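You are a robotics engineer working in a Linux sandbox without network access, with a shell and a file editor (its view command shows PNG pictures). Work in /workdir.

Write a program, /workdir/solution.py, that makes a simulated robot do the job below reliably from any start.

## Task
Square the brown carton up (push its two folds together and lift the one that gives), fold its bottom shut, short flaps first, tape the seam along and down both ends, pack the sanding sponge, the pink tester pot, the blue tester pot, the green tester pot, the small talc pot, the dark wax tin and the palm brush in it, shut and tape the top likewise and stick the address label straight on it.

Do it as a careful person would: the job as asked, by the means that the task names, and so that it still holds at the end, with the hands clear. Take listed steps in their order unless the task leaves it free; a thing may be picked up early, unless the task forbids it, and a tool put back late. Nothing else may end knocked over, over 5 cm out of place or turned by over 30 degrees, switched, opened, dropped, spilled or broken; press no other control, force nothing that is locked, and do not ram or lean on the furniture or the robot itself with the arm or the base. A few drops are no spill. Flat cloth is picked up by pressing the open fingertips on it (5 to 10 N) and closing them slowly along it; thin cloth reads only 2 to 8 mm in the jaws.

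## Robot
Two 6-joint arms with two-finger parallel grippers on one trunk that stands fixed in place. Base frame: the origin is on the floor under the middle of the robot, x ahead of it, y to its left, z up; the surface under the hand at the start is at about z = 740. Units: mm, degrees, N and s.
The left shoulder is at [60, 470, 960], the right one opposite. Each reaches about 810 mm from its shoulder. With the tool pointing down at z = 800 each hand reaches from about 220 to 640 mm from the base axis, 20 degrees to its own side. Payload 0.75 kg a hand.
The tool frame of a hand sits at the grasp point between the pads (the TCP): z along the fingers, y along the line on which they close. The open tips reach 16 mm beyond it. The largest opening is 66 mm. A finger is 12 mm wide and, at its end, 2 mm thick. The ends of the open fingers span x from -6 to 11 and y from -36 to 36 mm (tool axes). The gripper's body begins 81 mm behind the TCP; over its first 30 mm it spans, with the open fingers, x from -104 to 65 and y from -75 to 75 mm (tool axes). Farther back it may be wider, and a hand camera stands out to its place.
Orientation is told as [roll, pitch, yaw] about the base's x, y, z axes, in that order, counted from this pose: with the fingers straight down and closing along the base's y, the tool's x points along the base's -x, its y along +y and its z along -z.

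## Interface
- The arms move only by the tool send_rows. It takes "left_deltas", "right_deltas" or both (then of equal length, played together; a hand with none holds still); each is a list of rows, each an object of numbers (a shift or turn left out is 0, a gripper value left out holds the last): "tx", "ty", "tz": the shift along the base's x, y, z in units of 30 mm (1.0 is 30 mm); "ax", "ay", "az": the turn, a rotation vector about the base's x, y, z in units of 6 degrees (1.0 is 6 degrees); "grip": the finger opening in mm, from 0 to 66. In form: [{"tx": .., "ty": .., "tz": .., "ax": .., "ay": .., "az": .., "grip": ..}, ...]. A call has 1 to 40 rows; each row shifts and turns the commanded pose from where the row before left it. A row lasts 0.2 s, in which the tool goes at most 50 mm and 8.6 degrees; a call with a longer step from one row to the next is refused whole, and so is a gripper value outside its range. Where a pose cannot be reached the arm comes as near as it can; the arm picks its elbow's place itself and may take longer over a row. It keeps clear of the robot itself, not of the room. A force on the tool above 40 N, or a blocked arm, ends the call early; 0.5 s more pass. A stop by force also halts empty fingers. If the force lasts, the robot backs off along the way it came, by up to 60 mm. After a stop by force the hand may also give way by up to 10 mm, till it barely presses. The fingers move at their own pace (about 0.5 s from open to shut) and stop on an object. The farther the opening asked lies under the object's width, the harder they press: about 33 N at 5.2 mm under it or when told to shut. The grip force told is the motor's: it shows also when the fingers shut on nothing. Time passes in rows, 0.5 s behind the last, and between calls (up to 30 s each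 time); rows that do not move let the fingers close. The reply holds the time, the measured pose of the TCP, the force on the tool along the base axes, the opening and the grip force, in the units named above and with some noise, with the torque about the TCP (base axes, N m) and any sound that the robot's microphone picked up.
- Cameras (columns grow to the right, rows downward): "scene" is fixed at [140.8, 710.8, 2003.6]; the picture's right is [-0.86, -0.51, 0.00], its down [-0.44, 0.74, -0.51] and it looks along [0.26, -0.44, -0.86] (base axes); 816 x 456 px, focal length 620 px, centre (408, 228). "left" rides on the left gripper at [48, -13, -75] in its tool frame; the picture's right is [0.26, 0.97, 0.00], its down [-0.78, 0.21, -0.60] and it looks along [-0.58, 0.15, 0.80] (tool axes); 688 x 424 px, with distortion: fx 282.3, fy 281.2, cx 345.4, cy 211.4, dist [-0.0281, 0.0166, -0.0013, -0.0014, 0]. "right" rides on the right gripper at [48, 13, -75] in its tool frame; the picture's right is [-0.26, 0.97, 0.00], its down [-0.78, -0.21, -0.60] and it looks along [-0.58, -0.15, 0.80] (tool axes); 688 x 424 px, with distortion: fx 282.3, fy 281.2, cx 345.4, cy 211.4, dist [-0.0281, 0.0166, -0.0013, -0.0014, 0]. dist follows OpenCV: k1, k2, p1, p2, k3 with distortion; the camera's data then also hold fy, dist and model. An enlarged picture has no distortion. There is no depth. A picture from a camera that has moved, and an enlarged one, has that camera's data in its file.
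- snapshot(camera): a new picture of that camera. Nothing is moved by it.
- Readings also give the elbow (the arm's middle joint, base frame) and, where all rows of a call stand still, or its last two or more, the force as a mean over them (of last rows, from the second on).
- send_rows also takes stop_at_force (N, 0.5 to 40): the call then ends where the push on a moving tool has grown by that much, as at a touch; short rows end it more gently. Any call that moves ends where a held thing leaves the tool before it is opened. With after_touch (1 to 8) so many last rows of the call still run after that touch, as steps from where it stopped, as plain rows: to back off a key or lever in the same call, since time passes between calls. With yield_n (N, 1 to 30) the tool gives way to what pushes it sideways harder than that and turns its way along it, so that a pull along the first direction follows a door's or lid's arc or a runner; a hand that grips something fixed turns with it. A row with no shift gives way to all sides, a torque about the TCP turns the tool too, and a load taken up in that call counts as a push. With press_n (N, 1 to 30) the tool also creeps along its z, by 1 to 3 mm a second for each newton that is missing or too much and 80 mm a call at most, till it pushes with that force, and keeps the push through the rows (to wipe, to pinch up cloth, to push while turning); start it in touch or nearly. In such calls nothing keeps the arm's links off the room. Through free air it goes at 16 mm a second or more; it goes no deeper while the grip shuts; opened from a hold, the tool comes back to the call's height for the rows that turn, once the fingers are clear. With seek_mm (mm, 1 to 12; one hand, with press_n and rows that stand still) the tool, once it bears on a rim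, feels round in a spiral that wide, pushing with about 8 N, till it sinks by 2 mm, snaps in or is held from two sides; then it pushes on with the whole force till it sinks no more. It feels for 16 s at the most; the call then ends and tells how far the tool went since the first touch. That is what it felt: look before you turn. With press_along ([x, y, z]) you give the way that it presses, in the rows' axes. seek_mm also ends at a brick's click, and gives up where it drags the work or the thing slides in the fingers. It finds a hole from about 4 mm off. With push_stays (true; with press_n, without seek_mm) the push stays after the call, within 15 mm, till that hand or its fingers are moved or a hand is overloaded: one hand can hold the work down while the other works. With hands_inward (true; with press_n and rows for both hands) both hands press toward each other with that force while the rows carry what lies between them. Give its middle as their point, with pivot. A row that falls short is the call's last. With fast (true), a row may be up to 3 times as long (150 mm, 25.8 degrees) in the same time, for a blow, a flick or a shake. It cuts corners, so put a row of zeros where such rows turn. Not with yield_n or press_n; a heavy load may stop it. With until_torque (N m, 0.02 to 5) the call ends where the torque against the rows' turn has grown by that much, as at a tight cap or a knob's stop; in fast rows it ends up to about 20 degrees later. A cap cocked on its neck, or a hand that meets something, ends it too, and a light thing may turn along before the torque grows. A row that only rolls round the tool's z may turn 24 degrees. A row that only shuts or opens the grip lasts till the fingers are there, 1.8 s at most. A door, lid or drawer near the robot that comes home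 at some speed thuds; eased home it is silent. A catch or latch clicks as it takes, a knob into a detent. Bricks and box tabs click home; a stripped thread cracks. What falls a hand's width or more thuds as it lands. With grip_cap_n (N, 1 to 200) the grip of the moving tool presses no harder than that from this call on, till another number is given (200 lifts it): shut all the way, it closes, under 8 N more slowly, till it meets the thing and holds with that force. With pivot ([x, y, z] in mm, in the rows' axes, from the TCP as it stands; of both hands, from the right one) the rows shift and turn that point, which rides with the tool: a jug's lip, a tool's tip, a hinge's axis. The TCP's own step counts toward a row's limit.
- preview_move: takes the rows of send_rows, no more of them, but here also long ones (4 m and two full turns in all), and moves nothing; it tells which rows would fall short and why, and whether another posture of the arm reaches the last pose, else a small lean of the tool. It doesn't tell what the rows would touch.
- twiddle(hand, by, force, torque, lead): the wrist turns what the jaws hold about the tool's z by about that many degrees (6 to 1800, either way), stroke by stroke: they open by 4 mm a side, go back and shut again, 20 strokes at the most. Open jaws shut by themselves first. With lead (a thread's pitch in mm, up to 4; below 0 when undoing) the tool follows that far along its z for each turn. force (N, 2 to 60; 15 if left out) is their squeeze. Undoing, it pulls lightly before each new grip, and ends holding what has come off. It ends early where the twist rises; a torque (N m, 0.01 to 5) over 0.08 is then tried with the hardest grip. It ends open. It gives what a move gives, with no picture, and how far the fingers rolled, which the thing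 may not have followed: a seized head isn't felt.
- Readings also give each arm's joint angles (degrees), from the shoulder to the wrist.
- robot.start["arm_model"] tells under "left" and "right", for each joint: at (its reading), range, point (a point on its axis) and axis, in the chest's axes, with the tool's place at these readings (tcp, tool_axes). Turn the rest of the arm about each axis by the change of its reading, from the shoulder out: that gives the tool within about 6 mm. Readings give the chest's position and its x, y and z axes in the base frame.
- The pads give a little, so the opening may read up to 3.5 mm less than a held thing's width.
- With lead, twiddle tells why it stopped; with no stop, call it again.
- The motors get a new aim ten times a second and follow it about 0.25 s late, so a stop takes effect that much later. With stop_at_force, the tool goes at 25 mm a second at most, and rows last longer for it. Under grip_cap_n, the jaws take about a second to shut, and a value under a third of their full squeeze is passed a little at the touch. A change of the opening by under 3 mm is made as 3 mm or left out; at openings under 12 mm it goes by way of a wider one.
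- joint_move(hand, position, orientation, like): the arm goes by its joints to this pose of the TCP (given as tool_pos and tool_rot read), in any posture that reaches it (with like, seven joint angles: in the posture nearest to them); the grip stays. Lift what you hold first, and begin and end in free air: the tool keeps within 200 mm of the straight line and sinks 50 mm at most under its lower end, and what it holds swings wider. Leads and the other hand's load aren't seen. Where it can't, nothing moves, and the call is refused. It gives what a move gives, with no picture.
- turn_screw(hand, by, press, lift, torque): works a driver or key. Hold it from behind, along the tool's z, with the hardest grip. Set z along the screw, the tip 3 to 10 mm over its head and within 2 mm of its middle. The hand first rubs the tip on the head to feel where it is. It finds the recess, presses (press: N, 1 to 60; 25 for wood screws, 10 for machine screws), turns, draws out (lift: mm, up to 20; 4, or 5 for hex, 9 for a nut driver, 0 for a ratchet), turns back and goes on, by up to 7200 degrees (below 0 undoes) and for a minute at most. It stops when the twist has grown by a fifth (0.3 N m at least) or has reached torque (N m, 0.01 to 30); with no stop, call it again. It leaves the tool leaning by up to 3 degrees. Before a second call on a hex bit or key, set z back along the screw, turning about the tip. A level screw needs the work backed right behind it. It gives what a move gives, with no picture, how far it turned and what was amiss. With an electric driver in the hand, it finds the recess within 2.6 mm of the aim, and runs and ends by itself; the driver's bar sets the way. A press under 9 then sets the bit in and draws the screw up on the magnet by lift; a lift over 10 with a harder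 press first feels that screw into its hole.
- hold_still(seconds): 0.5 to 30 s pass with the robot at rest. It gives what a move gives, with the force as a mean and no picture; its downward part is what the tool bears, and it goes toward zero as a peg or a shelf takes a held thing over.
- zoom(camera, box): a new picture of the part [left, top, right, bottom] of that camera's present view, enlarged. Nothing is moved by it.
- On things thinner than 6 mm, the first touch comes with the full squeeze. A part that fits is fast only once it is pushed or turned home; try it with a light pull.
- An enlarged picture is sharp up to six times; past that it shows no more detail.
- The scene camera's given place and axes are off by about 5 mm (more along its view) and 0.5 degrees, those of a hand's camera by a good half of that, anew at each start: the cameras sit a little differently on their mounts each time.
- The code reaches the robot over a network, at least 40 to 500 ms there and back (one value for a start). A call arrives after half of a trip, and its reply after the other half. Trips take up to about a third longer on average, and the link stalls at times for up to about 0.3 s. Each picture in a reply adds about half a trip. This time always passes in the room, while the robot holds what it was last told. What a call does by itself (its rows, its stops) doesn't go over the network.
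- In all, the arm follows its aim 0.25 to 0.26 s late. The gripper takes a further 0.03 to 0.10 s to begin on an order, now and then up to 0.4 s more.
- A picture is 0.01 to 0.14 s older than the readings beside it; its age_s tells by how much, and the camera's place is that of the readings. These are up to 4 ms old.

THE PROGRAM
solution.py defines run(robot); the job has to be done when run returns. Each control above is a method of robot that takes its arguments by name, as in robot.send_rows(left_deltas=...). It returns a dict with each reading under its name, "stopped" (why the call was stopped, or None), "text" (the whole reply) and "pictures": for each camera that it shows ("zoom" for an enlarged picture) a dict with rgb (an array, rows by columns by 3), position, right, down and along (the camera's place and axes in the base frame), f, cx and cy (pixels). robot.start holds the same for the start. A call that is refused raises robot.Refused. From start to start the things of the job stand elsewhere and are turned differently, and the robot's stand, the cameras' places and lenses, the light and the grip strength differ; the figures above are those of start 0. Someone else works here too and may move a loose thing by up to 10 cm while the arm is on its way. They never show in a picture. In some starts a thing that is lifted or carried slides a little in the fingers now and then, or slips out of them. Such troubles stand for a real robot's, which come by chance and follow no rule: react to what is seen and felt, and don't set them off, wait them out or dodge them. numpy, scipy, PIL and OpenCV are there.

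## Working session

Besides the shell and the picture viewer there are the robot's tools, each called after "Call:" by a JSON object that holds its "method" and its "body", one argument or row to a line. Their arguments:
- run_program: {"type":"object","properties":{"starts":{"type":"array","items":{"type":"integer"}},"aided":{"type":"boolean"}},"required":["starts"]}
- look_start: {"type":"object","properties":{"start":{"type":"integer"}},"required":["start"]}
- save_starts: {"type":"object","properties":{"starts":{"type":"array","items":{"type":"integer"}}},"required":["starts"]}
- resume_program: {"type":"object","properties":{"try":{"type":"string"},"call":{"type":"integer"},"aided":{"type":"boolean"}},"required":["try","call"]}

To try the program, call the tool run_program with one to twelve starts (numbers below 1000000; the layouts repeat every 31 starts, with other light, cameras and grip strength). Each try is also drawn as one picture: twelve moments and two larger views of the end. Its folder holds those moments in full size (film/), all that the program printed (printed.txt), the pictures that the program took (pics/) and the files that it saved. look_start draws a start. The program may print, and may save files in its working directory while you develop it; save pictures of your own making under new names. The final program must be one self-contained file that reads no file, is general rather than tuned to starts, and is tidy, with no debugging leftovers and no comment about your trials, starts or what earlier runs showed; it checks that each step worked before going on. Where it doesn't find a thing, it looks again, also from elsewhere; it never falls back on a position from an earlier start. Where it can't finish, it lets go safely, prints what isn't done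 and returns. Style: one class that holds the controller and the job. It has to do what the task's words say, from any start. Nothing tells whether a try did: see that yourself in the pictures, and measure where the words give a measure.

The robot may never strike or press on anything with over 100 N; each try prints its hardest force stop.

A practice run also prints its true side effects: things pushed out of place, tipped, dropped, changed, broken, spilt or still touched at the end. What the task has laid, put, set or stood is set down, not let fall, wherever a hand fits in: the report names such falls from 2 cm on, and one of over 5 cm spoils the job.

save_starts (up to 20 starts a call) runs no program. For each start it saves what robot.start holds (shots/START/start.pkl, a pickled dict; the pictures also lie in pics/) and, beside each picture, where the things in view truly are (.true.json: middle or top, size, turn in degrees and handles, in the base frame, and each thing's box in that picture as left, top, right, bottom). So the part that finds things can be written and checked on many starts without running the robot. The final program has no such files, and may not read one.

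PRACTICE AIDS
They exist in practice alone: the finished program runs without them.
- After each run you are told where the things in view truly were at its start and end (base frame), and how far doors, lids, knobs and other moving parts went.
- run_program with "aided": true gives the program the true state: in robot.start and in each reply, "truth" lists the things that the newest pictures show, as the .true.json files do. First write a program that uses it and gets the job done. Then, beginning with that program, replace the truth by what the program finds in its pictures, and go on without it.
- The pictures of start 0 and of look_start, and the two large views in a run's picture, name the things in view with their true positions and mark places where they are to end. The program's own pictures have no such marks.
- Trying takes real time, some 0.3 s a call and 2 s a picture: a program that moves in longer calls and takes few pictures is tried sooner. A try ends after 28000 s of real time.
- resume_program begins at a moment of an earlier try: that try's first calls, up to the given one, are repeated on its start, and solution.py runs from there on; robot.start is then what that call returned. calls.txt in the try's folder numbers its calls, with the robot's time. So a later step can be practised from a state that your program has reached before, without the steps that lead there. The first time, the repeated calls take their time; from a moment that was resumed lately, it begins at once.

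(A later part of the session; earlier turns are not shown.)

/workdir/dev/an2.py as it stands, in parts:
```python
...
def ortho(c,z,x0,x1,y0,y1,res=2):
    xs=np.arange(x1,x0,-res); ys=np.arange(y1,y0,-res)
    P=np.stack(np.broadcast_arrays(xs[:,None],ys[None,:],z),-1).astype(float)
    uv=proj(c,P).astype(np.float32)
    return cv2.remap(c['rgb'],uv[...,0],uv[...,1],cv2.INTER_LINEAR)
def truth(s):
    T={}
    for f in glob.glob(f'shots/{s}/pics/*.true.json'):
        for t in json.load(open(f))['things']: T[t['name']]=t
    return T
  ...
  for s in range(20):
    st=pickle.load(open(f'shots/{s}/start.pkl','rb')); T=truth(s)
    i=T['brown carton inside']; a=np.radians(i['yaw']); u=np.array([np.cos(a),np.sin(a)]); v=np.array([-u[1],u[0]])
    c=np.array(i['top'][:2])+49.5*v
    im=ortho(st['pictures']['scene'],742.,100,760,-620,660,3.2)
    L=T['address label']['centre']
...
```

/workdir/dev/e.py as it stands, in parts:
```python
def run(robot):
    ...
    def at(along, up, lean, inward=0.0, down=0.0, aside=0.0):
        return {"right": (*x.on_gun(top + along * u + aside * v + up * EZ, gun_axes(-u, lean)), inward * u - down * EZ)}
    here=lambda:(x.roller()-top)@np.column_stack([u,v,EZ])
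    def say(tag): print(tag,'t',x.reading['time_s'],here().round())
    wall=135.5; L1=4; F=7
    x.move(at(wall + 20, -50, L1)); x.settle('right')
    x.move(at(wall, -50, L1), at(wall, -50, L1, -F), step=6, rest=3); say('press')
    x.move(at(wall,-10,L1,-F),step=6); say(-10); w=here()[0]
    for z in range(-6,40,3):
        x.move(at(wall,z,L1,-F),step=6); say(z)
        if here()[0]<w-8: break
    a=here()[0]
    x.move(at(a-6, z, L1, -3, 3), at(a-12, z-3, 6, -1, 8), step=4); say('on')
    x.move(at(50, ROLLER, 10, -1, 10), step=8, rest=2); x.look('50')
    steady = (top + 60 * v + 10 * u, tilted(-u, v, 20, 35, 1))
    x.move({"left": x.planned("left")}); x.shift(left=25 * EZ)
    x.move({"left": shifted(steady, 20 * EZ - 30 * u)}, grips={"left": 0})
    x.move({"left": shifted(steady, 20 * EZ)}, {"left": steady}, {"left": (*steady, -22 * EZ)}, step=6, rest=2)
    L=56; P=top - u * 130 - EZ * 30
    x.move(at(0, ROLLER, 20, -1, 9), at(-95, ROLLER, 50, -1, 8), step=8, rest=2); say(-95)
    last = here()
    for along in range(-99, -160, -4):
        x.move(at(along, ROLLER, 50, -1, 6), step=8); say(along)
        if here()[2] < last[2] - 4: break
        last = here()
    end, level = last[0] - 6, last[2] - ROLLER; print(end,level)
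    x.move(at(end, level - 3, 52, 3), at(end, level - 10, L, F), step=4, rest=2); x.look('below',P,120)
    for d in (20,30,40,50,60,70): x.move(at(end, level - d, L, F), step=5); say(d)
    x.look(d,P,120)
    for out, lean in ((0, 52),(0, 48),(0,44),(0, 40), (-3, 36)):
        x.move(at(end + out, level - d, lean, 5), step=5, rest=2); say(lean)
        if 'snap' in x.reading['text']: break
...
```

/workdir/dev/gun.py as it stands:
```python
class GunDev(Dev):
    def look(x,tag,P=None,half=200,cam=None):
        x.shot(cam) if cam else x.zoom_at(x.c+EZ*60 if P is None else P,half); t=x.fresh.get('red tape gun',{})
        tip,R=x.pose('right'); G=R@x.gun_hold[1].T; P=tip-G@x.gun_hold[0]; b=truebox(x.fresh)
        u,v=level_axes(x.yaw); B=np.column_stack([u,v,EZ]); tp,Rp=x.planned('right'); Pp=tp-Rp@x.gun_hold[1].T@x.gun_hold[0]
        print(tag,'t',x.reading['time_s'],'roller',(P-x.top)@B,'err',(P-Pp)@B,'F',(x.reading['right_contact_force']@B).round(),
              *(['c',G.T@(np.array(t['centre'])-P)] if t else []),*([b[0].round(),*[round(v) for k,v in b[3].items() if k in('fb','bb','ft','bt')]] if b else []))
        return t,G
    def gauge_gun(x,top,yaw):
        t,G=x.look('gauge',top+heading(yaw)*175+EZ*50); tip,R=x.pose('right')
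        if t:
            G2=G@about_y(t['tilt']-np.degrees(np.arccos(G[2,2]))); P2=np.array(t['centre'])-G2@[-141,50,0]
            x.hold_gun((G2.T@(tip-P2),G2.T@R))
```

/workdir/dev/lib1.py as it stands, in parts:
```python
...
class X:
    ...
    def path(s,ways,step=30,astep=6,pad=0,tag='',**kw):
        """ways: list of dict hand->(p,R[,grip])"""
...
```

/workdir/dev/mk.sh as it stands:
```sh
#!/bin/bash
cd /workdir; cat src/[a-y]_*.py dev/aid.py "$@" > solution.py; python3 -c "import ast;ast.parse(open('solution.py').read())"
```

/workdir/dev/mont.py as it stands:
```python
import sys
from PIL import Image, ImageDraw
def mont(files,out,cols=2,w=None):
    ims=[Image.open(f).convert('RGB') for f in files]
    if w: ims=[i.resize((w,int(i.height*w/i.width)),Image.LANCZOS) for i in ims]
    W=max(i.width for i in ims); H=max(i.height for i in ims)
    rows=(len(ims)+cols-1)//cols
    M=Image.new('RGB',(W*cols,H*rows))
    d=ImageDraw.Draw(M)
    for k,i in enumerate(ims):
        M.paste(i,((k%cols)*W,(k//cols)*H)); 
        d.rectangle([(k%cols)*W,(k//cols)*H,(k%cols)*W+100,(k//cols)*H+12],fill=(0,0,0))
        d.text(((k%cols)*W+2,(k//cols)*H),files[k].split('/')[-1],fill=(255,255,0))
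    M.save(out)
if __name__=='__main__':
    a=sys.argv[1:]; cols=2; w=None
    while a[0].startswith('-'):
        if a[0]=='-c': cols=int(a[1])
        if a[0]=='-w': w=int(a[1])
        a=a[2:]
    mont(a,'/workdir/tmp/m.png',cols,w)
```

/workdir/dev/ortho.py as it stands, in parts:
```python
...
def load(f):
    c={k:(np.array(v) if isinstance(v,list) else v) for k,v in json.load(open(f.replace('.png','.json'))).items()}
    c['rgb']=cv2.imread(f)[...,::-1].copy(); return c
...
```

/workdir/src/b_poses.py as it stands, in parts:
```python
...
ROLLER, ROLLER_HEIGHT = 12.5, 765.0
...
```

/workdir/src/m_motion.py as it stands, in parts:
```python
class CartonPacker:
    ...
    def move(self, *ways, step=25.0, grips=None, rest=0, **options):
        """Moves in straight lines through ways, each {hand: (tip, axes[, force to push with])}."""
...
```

Call:
{"method": "resume_program", "body": {
  "try": "052_start9",
  "call": 118,
  "aided": true
}}

```text
start 9: the program ran to its end; ended at 321 s after 66 calls; force stops 1, the hardest at 46 N; side effects: kit gun is still touched; kit carton front bottom is still touched; picture: runs/058_start9/film.png
truly, at the start (base frame, mm): brown carton middle [427.0, 141.0, 742.0], turned -87.0 degrees; sanding sponge middle [427.0, 377.0, 752.0], turned 69.0 degrees; brown carton inside top [377.0, 139.0, 828.0], turned -87.0 degrees; pink tester pot middle [332.0, 340.0, 762.0], turned -96.0 degrees; blue tester pot middle [435.0, 478.0, 762.0], turned 137.0 degrees; green tester pot middle [331.0, 558.0, 762.0], turned 155.0 degrees; small talc pot middle [517.0, 519.0, 762.0], turned -69.0 degrees; dark wax tin middle [302.0, 414.0, 753.0], turned -56.0 degrees; palm brush middle [270.0, 278.0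, 761.0], turned 70.0 degrees; address label middle [518.0, -369.0, 815.0], turned -87.0 degrees; brown carton back bottom flap middle [337.0, -34.0, 752.0], turned to 0.0 degrees (shut 90.0, open 0.0); brown carton front bottom flap middle [328.0, 136.0, 742.0], turned to 0.0 degrees (shut 90.0, open 0.0); brown carton left bottom flap middle [330.0, 171.0, 749.0], turned to 0.0 degrees (shut 90.0, open 0.0); brown carton back wall middle [436.0, -28.0, 752.0], turned to 178.0 degrees (shut 90.0, open 0.0); brown carton left wall middle [425.0, 176.0, 749.0], turned to 2.0 degrees (shut 90.0, open 0.0); brown carton back top flap middle [534.0, -23.0, 752.0], turned to 0.0 degrees (shut 90.0, open 0.0)
truly, at the end (base frame, mm): brown carton middle [451.0, -227.0, 881.0], turned 0.0 degrees; sanding sponge middle [429.0, 385.0, 752.0], turned 67.0 degrees; brown carton inside top [450.0, -140.0, 931.0], turned 0.0 degrees; pink tester pot middle [332.0, 340.0, 762.0], turned -96.0 degrees; blue tester pot middle [435.0, 478.0, 762.0], turned 137.0 degrees; green tester pot middle [331.0, 558.0, 762.0], turned 155.0 degrees; small talc pot middle [517.0, 519.0, 762.0], turned -69.0 degrees; dark wax tin middle [302.0, 414.0, 753.0], turned -56.0 degrees; palm brush middle [270.0, 278.0, 761.0], turned 70.0 degrees; address label middle [518.0, -369.0, 815.0], turned -87.0 degrees; red tape gun middle [455.0, -132.0, 944.0], turned 1.0 degrees; brown carton right bottom flap middle [543.0, -138.0, 905.0], turned to 130.2 degrees (shut 90.0, open 0.0); brown carton front bottom flap middle [451.0, -269.0, 947.0], turned to -76.1 degrees (shut 90.0, open 0.0); brown carton right wall middle [576.0, -139.0, 881.0], turned to 87.7 degrees (shut 90.0, open 0.0); brown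 carton back bottom flap middle [456.0, -50.0, 980.0], turned to -4.7 degrees (shut 90.0, open 0.0); brown carton left bottom flap middle [375.0, -142.0, 930.0], turned to 93.8 degrees (shut 90.0, open 0.0)
truly, parts that move: brown carton back bottom flap turns from 90 (shut) to 0 (open) degrees: 0 at the start, -4.9 to 90.4 on the way, -4.7 at the end; brown carton front bottom flap turns from 90 (shut) to 0 (open) degrees: 0 at the start, -76.1 to 88.1 on the way, -76.1 at the end; brown carton left bottom flap turns from 90 (shut) to 0 (open) degrees: 0 at the start, 0 to 93.8 on the way, 93.8 at the end; brown carton back wall turns from 90 (shut) to 0 (open) degrees: 178 at the start, 89.7 to 178 on the way, 92.2 at the end; brown carton left wall turns from 90 (shut) to 0 (open) degrees: 2 at the start, 2 to 90.3 on the way, 88.3 at the end; brown carton back top flap turns from 90 (shut) to 0 (open) degrees: 0 at the start, 0 to 0 on the way, 0 at the end; brown carton right bottom flap turns from 90 (shut) to 0 (open) degrees: 90.4 at the start, 89.6 to 130.2 on the way, 130.2 at the end; brown carton right wall turns from 90 (shut) to 0 (open) degrees: 87.7 at the start, 87.7 to 88.1 on the way, 87.7 at the end
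 >> start [427. -36. 880.] yaw -34 V- tilt 0 th 88 fb88 bb86 lb92 rb90 gun [591.0, -144.0, 1032.0] y-17.0 t92
gauge t 217.2 roller [169.5  -4.1 -50.6] err [0. 0. 0.] F [ -7. -12.  -7.] c [-135.9   51.9   -1.7] [427. -36. 880.] 88 86
  ~ 222.9 heard: rip
press t 222.9 [134.  -4. -53.]
  ~ 224.9 heard: rip
-10 t 224.9 [130.  -1.  -7.]
-6 t 225.8 [128.   0.  -1.]
-3 t 226.6 [122.   2.   4.]
0 t 227.4 [121.   2.   5.]
on t 230.1 [127. -14. -24.]
  ~ 233.2 heard: rip
50 t 233.2 roller [ 86.1 -17.1  -9.9] err [ 36.1 -17.1 -22.4] F [11. 17. -0.] c [-140.3   55.3    0.7] [399. -19. 880.] 87 85
  ~ 250.7 heard: snap
-95 t 250.7 [-103.   -7.    4.]
-99 t 251.5 [-107.   -6.    6.]
-103 t 252.4 [-112.   -6.    6.]
-107 t 253.2 [-114.   -6.    6.]
-111 t 254.1 [-119.   -5.    6.]
-115 t 254.9 [-122.   -5.    6.]
-119 t 255.8 [-127.   -5.    7.]
-123 t 256.6 [-130.   -6.    7.]
-127 t 257.5 [-135.   -6.    7.]
-131 t 258.3 [-139.   -5.    6.]
-135 t 259.2 [-143.   -6.    7.]
-139 t 260.1 [-147.   -6.    7.]
-143 t 261.0 [-151.   -6.    7.]
-147 t 261.8 [-154.   -6.    7.]
-151 t 262.7 [-159.   -6.    7.]
-155 t 263.5 [-162.   -6.    7.]
-159 t 264.4 [-167.   -6.    7.]
-172.89009227635282 -5.426393088710483
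below t 268.0 roller [-141.4    2.7    8.4] err [31.5  2.7 23.9] F [ 6. -8. -0.] c [-132.3   54.6   -2. ] [351.  27. 881.] 43 90
20 t 269.5 [-135.    4.    6.]
30 t 270.5 [-134.    4.    1.]
40 t 271.6 [-131.    4.   -5.]
50 t 272.6 [-130.    6.   -7.]
60 t 273.9 [-129.    8.  -14.]
70 t 275.1 [-127.    9.  -20.]
70 t 275.1 roller [-126.5    8.8  -19.9] err [46.4  8.8 55.5] F [-4.  4. 12.] c [-136.5   63.3   -0.3] [351.  27. 881.] 90
52 t 277.0 [-131.    7.  -27.]
48 t 278.6 [-133.    8.  -26.]
44 t 280.3 [-135.    9.  -25.]
40 t 281.9 [-136.   11.  -24.]
36 t 283.6 [-138.   11.  -22.]
off t 286.1 roller [-220.5   -2.3   51.4] err [ 2.4 -2.3  1.4] F [ 1. -2. -9.] c [-134.7   55.7    4. ] [350.  25. 881.] 37 90
  !! stopped 300.0 stopped in row 24 (right hand): the force on the tool passed its limit at 46 N (the readings are from after th
```

```bash
cd /workdir; python3 - <<'EOF'
s=open('dev/e.py').read()
a=s.index("    for z in range(-6,40,3):"); b=s.index("    steady =")
s=s[:a]+'''    for z in range(-2,40,4):
        x.move(at(min(wall,wall+4-z),z,L1,-F),step=6); say(z)
        if here()[0]<w-20: break
    a,_,z=here()
    x.move(at(a-3, z, L1, -2, 2), at(a-8, z-3, 6, -1, 7), step=4); say('on')
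    if here()[2]<3: return
    x.move(at(50, ROLLER, 10, -1, 10), step=8, rest=2); x.look('50')
'''+s[b:]
s=s.replace("x.move(at(along, ROLLER, 50, -1, 6), step=8); say(along)","x.move(at(along, ROLLER, 50, -1, 6), step=8)\n        if along<-120: say(along)")
open('dev/e.py','w').write(s)
EOF
dev/mk.sh dev/gun.py dev/e.py
```

```text
(no output)
```

Call:
{"method": "resume_program", "body": {
  "try": "052_start9",
  "call": 118,
  "aided": true
}}

```text
start 9: the program ran to its end; ended at 330 s after 65 calls; force stops 0; side effects: none; picture: runs/059_start9/film.png
truly, at the start (base frame, mm): brown carton middle [427.0, 141.0, 742.0], turned -87.0 degrees; sanding sponge middle [427.0, 377.0, 752.0], turned 69.0 degrees; brown carton inside top [377.0, 139.0, 828.0], turned -87.0 degrees; pink tester pot middle [332.0, 340.0, 762.0], turned -96.0 degrees; blue tester pot middle [435.0, 478.0, 762.0], turned 137.0 degrees; green tester pot middle [331.0, 558.0, 762.0], turned 155.0 degrees; small talc pot middle [517.0, 519.0, 762.0], turned -69.0 degrees; dark wax tin middle [302.0, 414.0, 753.0], turned -56.0 degrees; palm brush middle [270.0, 278.0, 761.0], turned 70.0 degrees; address label middle [518.0, -369.0, 815.0], turned -87.0 degrees; brown carton back bottom flap middle [337.0, -34.0, 752.0], turned to 0.0 degrees (shut 90.0, open 0.0); brown carton front bottom flap middle [328.0, 136.0, 742.0], turned to 0.0 degrees (shut 90.0, open 0.0); brown carton left bottom flap middle [330.0, 171.0, 749.0], turned to 0.0 degrees (shut 90.0, open 0.0); brown carton back wall middle [436.0, -28.0, 752.0], turned to 178.0 degrees (shut 90.0, open 0.0); brown carton left wall middle [425.0, 176.0, 749.0], turned to 2.0 degrees (shut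 90.0, open 0.0); brown carton back top flap middle [534.0, -23.0, 752.0], turned to 0.0 degrees (shut 90.0, open 0.0)
truly, at the end (base frame, mm): brown carton middle [378.0, -102.0, 881.0], turned -33.0 degrees; sanding sponge middle [429.0, 385.0, 752.0], turned 67.0 degrees; brown carton inside top [426.0, -29.0, 931.0], turned -33.0 degrees; pink tester pot middle [332.0, 340.0, 762.0], turned -96.0 degrees; blue tester pot middle [435.0, 478.0, 762.0], turned 137.0 degrees; green tester pot middle [331.0, 558.0, 762.0], turned 155.0 degrees; small talc pot middle [517.0, 519.0, 762.0], turned -69.0 degrees; dark wax tin middle [302.0, 414.0, 753.0], turned -56.0 degrees; palm brush middle [270.0, 278.0, 761.0], turned 70.0 degrees; brown carton right bottom flap middle [488.0, -72.0, 933.0], turned to 90.1 degrees (shut 90.0, open 0.0); brown carton right wall middle [525.0, -94.0, 881.0], turned to 92.1 degrees (shut 90.0, open 0.0); brown carton front bottom flap middle [402.0, -66.0, 938.0], turned to 88.6 degrees (shut 90.0, open 0.0); brown carton back bottom flap middle [444.0, 11.0, 938.0], turned to 89.0 degrees (shut 90.0, open 0.0); brown carton right top flap middle [524.0, -94.0, 787.0], turned to 1.2 degrees (shut 90.0, open 0.0); red tape gun middle [476.0, -228.0, 769.0], turned 1.0 degrees; brown carton back wall middle [468.0, 47.0, 881.0], turned to 87.9 degrees (shut 90.0, open 0.0)
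truly, parts that move: brown carton back bottom flap turns from 90 (shut) to 0 (open) degrees: 0 at the start, 0 to 89 on the way, 89 at the end; brown carton front bottom flap turns from 90 (shut) to 0 (open) degrees: 0 at the start, 0 to 88.6 on the way, 88.6 at the end; brown carton left bottom flap turns from 90 (shut) to 0 (open) degrees: 0 at the start, 0 to 92.5 on the way, 92.5 at the end; brown carton back wall turns from 90 (shut) to 0 (open) degrees: 178 at the start, 87.9 to 178 on the way, 87.9 at the end; brown carton left wall turns from 90 (shut) to 0 (open) degrees: 2 at the start, 2 to 92.1 on the way, 92.1 at the end; brown carton back top flap turns from 90 (shut) to 0 (open) degrees: 0 at the start, 0 to 0 on the way, 0 at the end; brown carton right bottom flap turns from 90 (shut) to 0 (open) degrees: 90.4 at the start, 90.1 to 90.4 on the way, 90.1 at the end; brown carton right wall turns from 90 (shut) to 0 (open) degrees: 92.1 at the start, 92.1 to 92.1 on the way, 92.1 at the end
 >> start [427. -36. 880.] yaw -34 V- tilt 0 th 88 fb88 bb86 lb92 rb90 gun [591.0, -144.0, 1032.0] y-17.0 t92
gauge t 217.2 roller [169.5  -4.1 -50.6] err [0. 0. 0.] F [ -7. -12.  -7.] c [-135.9   51.9   -1.7] [427. -36. 880.] 88 86
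  ~ 223.0 heard: rip
press t 223.0 [135.  -4. -54.]
  ~ 225.1 heard: rip
-10 t 225.1 [132.  -2.  -8.]
-2 t 226.2 [124.   2.   4.]
2 t 227.0 [123.   1.   4.]
6 t 227.9 [121.   1.   7.]
10 t 228.9 [117.   2.  12.]
14 t 229.8 [117.   2.  13.]
18 t 230.6 [78.  9. 19.]
  ~ 234.3 heard: snap, rip
on t 234.3 [63. -1. 16.]
  ~ 236.3 heard: rip
50 t 236.3 roller [52.7 -2.3 15.1] err [ 2.7 -2.3  2.6] F [ 4. 10. 12.] c [-138.7   51.8    0.5] [422. -29. 881.] 88 88
  ~ 253.8 heard: rip, rip, rip, rip
-95 t 253.8 [-98.  -7.  11.]
  ~ 257.3 heard: rip
-123 t 259.8 [-126.   -5.   11.]
-127 t 260.7 [-130.   -6.   11.]
-131 t 261.5 [-134.   -6.   11.]
-135 t 262.4 [-136.   -6.   11.]
-139 t 263.2 [-153.   -8.   -2.]
-142.31043372556212 -1.9115656928534008
  ~ 266.5 heard: rip
below t 266.5 roller [-138.1   -3.2  -12.8] err [ 4.2 -3.2 -0.9] F [  6. -13.  -6.] c [-132.1   50.7   -1.1] [424. -27. 881.] 89 89
20 t 268.0 [-138.   -2.  -22.]
  ~ 269.0 heard: rip
30 t 269.0 [-138.   -1.  -30.]
40 t 270.1 [-138.   -1.  -41.]
50 t 271.1 [-138.   -2.  -50.]
60 t 272.4 [-138.   -2.  -60.]
70 t 273.6 [-138.   -1.  -69.]
70 t 273.6 roller [-138.3   -1.3  -69. ] err [ 4.  -1.3  2.9] F [-6.  0.  0.] c [-133.    51.8   -0.9] [424. -26. 881.] 89 89
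52 t 275.5 [-138.   -2.  -76.]
48 t 277.1 [-139.   -1.  -71.]
44 t 278.8 [-144.   -1.  -71.]
40 t 280.4 [-147.   -1.  -69.]
36 t 282.1 [-152.   -1.  -67.]
  ~ 284.5 heard: snap
off t 284.5 roller [-188.9   -3.3   49.9] err [ 3.4 -3.3 -0.1] F [ 0. -2. -8.] c [-137.5   53.4   -1.8] [424. -26. 881.] 89 89
```

```bash
cd /workdir; python3 dev/mont.py -c 2 -w 900 $(ls runs/059_start9/pics/*.png | tail -5)
```

```text
(no output)
```

View /workdir/tmp/m.png

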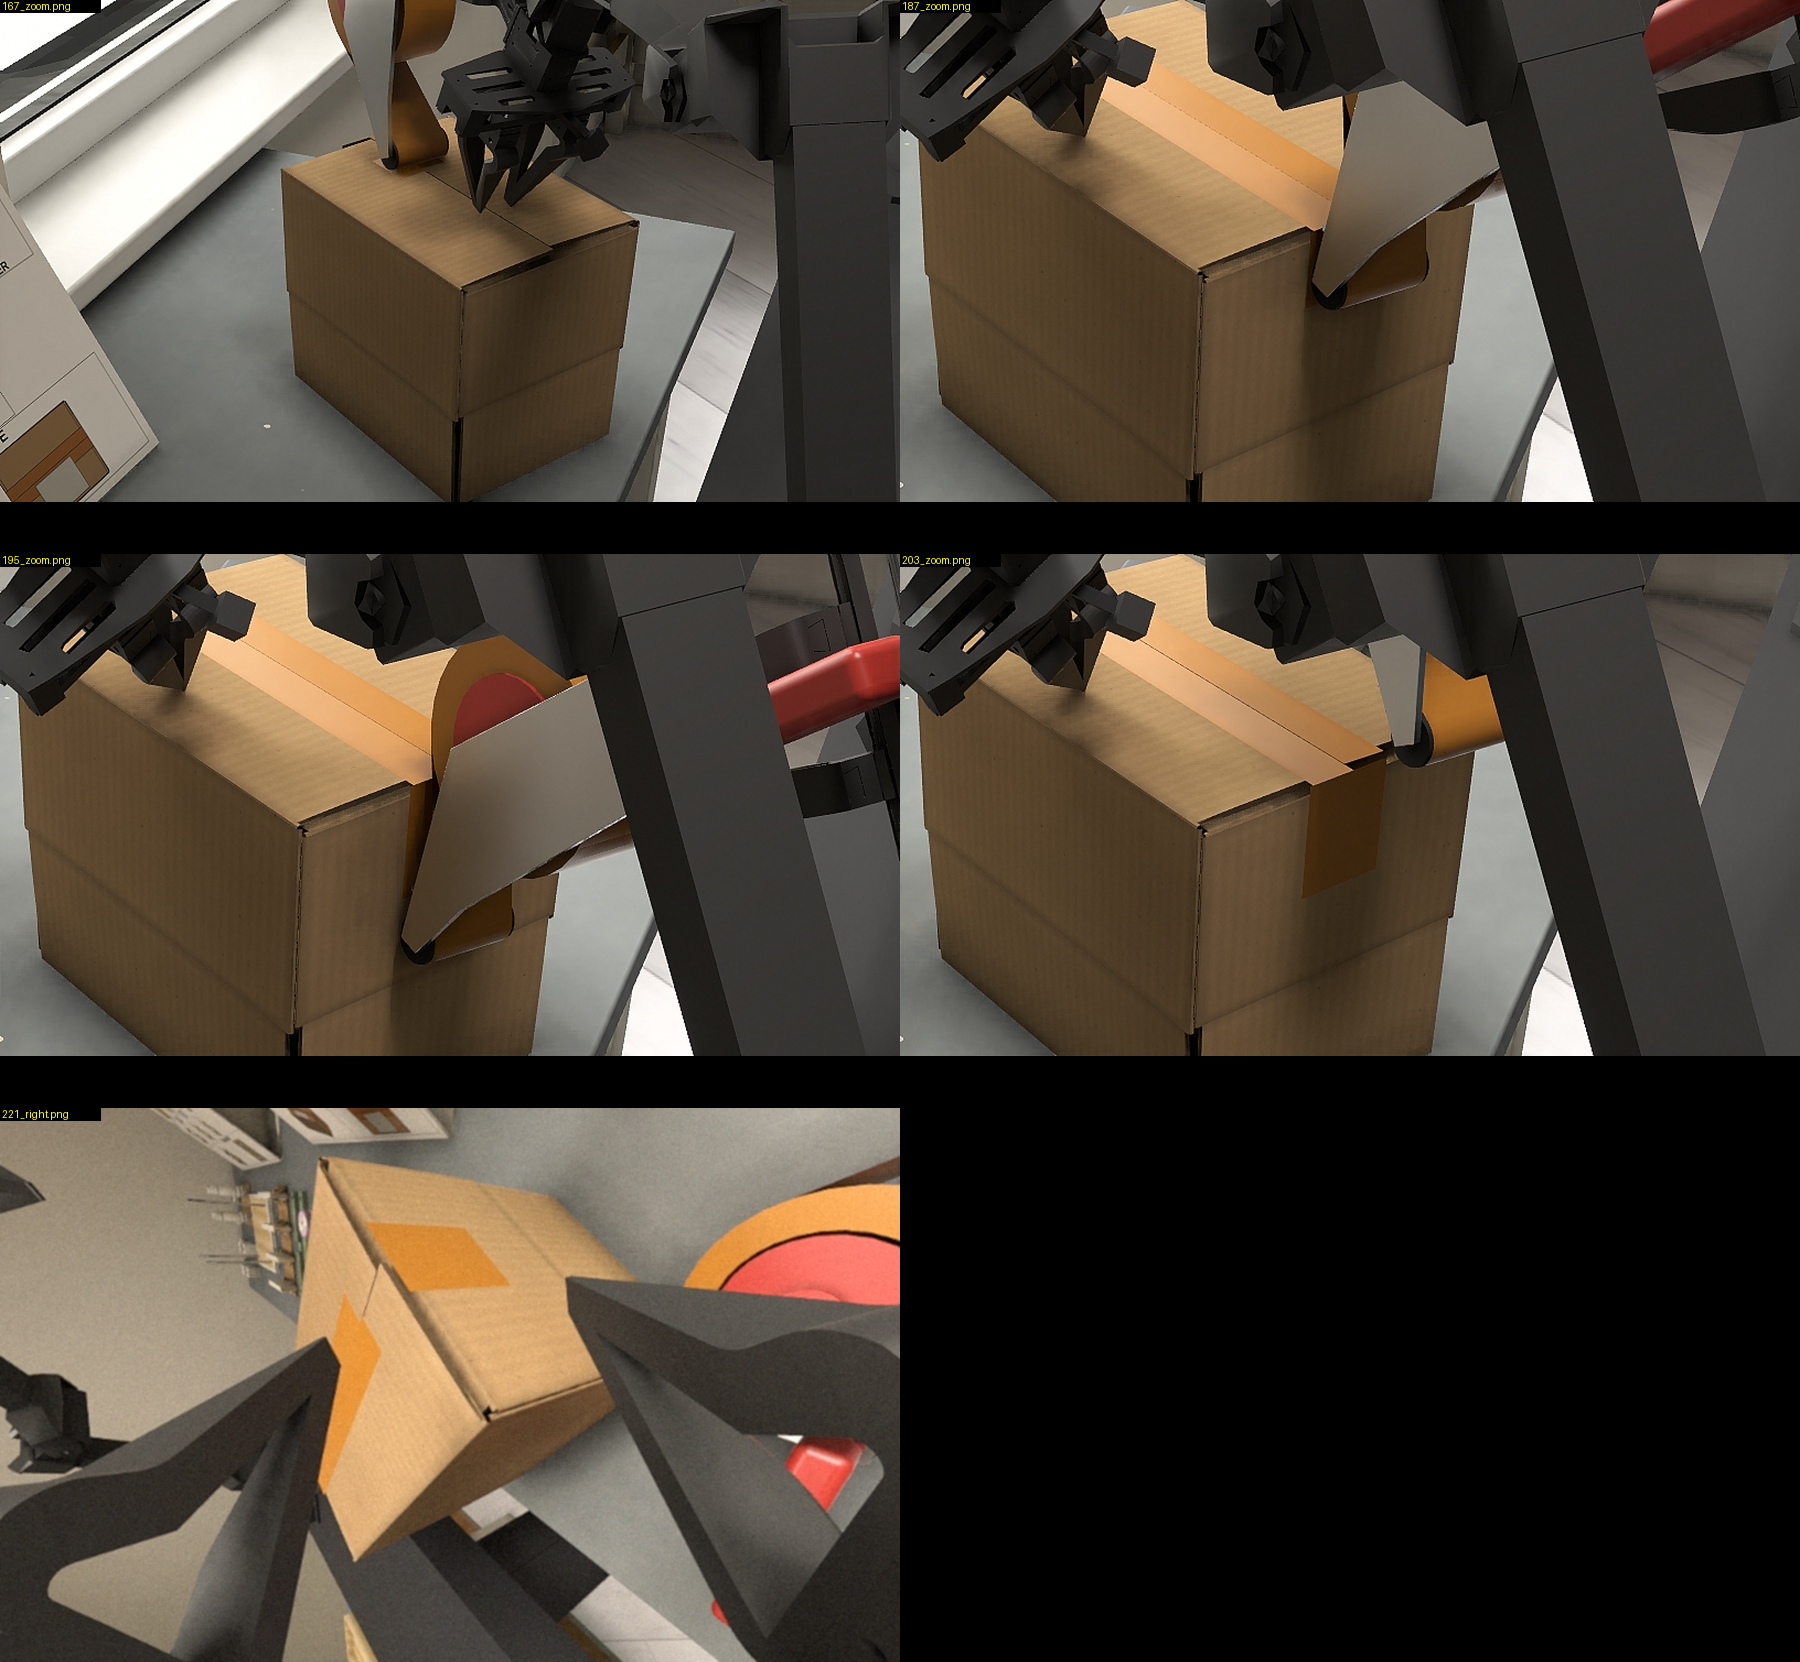

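```bash
cd /workdir; cat > tmp/u.py <<'EOF'
import sys; sys.path.insert(0,'dev')
from an2 import *
ims=[]
for s in range(20):
    T=truth(s); L=T['address label']; c=T['brown carton']
    print(s,L['centre'],L['yaw'],'carton',c['centre'],c['yaw'], 'gun',T.get('red tape gun',{}).get('centre'),T.get('red tape gun',{}).get('yaw'))
for s in (0,3,6,9,12,16):
    st=pickle.load(open(f'shots/{s}/start.pkl','rb')); L=truth(s)['address label']['centre']
    im=ortho(st['pictures']['scene'],740.,L[0]-400,L[0]+400,L[1]-250,L[1]+1050,2).copy()
    for k in range(-400,401,100): cv2.line(im,(0,(400-k)//2),(15,(400-k)//2),(255,0,0),1); cv2.putText(im,str(k),(16,(400-k)//2+4),0,.35,(255,0,0))
    for k in range(-200,1001,100): cv2.line(im,((1050-k)//2,0),((1050-k)//2,15),(255,0,0),1); cv2.putText(im,str(k),((1050-k)//2-10,26),0,.35,(255,0,0))
    cv2.putText(im,str(s),(45,60),0,0.7,(255,255,0),2); ims.append(im)
cv2.imwrite('tmp/m.png',np.vstack([np.hstack(ims[i:i+3]) for i in (0,3)])[...,::-1])
EOF
python3 tmp/u.py
```

```text
0 [571.0, -461.0, 815.0] -91.0 carton [466.0, 40.0, 742.0] -84.0 gun None None
1 [436.0, -512.0, 815.0] -93.0 carton [387.0, 10.0, 742.0] -76.0 gun None NoneTraceback (most recent call last):
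  File "/workdir/tmp/u.py", line 5, in <module>
    T=truth(s); L=T['address label']; c=T['brown carton']
                                        ~^^^^^^^^^^^^^^^^
KeyError: 'brown carton'
```

View /workdir/tmp/m.png

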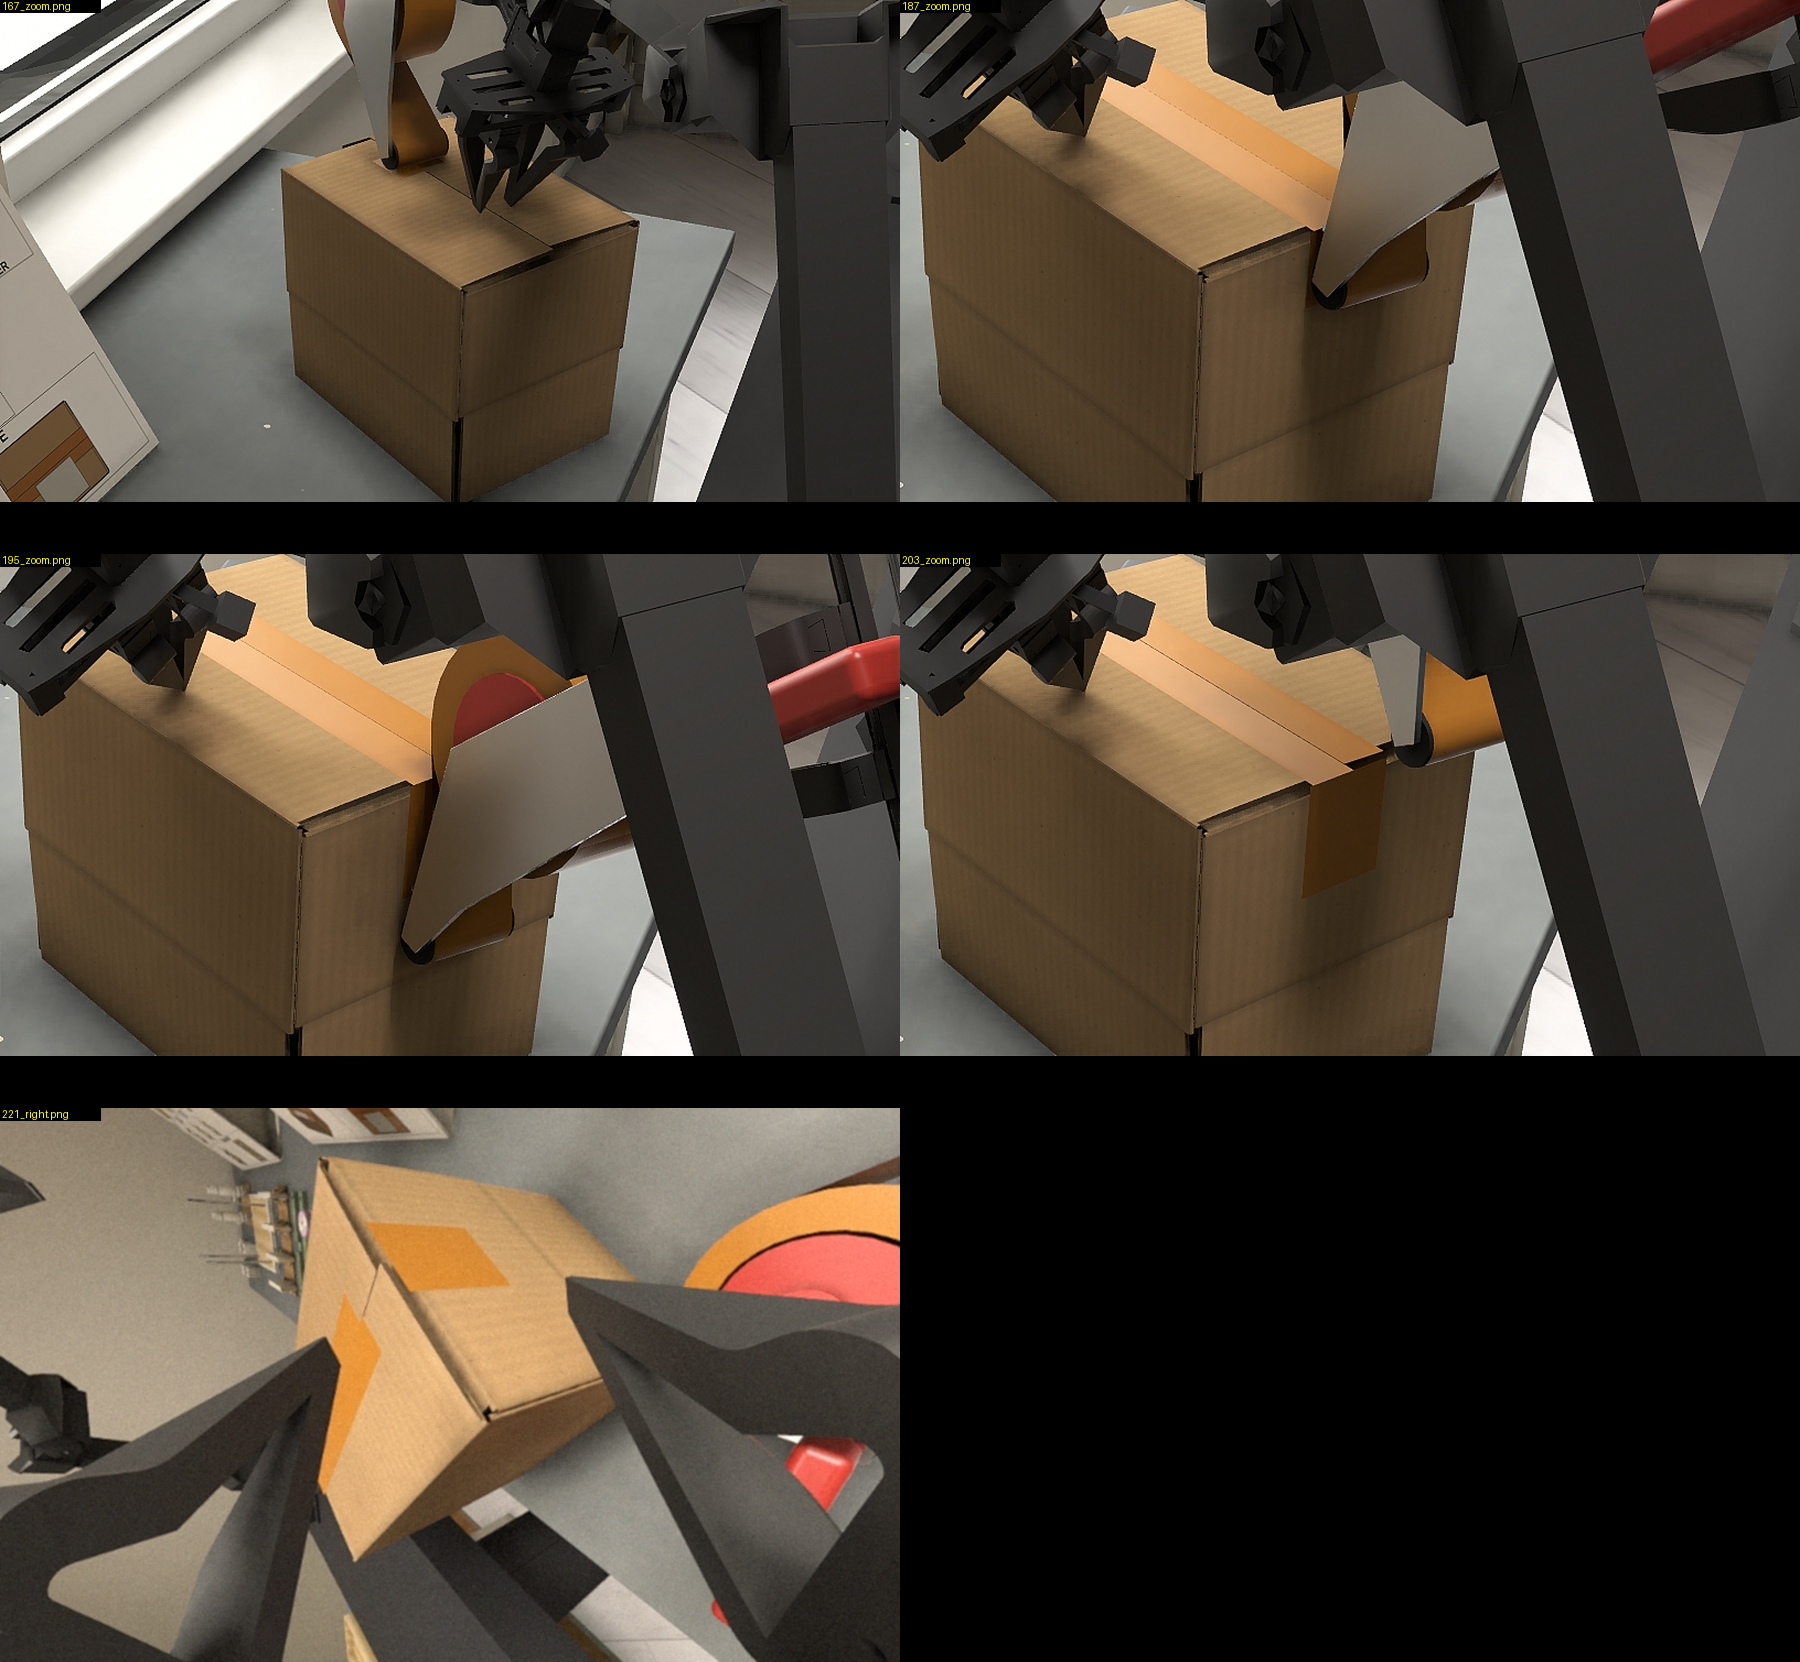

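```bash
cd /workdir; sed -i "s/c=T\['brown carton'\]/c=T['brown carton inside']/; s/c\['centre'\],c\['yaw'\], 'gun'.*/c['top'],c['yaw'])/" tmp/u.py; python3 tmp/u.py && python3 -c "
from PIL import Image; i=Image.open('/workdir/tmp/m.png'); print(i.size)"
```

```text
0 [571.0, -461.0, 815.0] -91.0 carton [417.0, 35.0, 828.0] -84.0
1 [436.0, -512.0, 815.0] -93.0 carton [339.0, -3.0, 828.0] -76.0
2 [451.0, -512.0, 815.0] -91.0 carton [296.0, -11.0, 828.0] -78.0
3 [471.0, -411.0, 815.0] -90.0 carton [369.0, 105.0, 828.0] -86.0
4 [444.0, -463.0, 815.0] -89.0 carton [297.0, 23.0, 828.0] -75.0
5 [497.0, -366.0, 815.0] -90.0 carton [374.0, 145.0, 828.0] -92.0
6 [447.0, -517.0, 815.0] -94.0 carton [242.0, -32.0, 828.0] -68.0
7 [472.0, -310.0, 815.0] -90.0 carton [321.0, 205.0, 828.0] -94.0
8 [472.0, -360.0, 815.0] -90.0 carton [328.0, 137.0, 828.0] -81.0
9 [518.0, -369.0, 815.0] -87.0 carton [377.0, 139.0, 828.0] -87.0
10 [532.0, -421.0, 815.0] -84.0 carton [338.0, 89.0, 828.0] -76.0
11 [530.0, -466.0, 815.0] -96.0 carton [362.0, 20.0, 828.0] -82.0
12 [544.0, -362.0, 815.0] -90.0 carton [383.0, 135.0, 828.0] -85.0
13 [572.0, -360.0, 815.0] -90.0 carton [447.0, 155.0, 828.0] -90.0
14 [522.0, -360.0, 815.0] -90.0 carton [397.0, 155.0, 828.0] -90.0
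15 [544.0, -372.0, 815.0] -92.0 carton [360.0, 128.0, 828.0] -74.0
16 [519.0, -465.0, 815.0] -90.0 carton [406.0, 32.0, 828.0] -88.0
17 [487.0, -414.0, 815.0] -87.0 carton [269.0, 94.0, 828.0] -83.0
18 [473.0, -468.0, 815.0] -85.0 carton [374.0, 50.0, 828.0] -89.0
19 [401.0, -413.0, 815.0] -95.0 carton [230.0, 67.0, 828.0] -74.0
(1950, 800)
```

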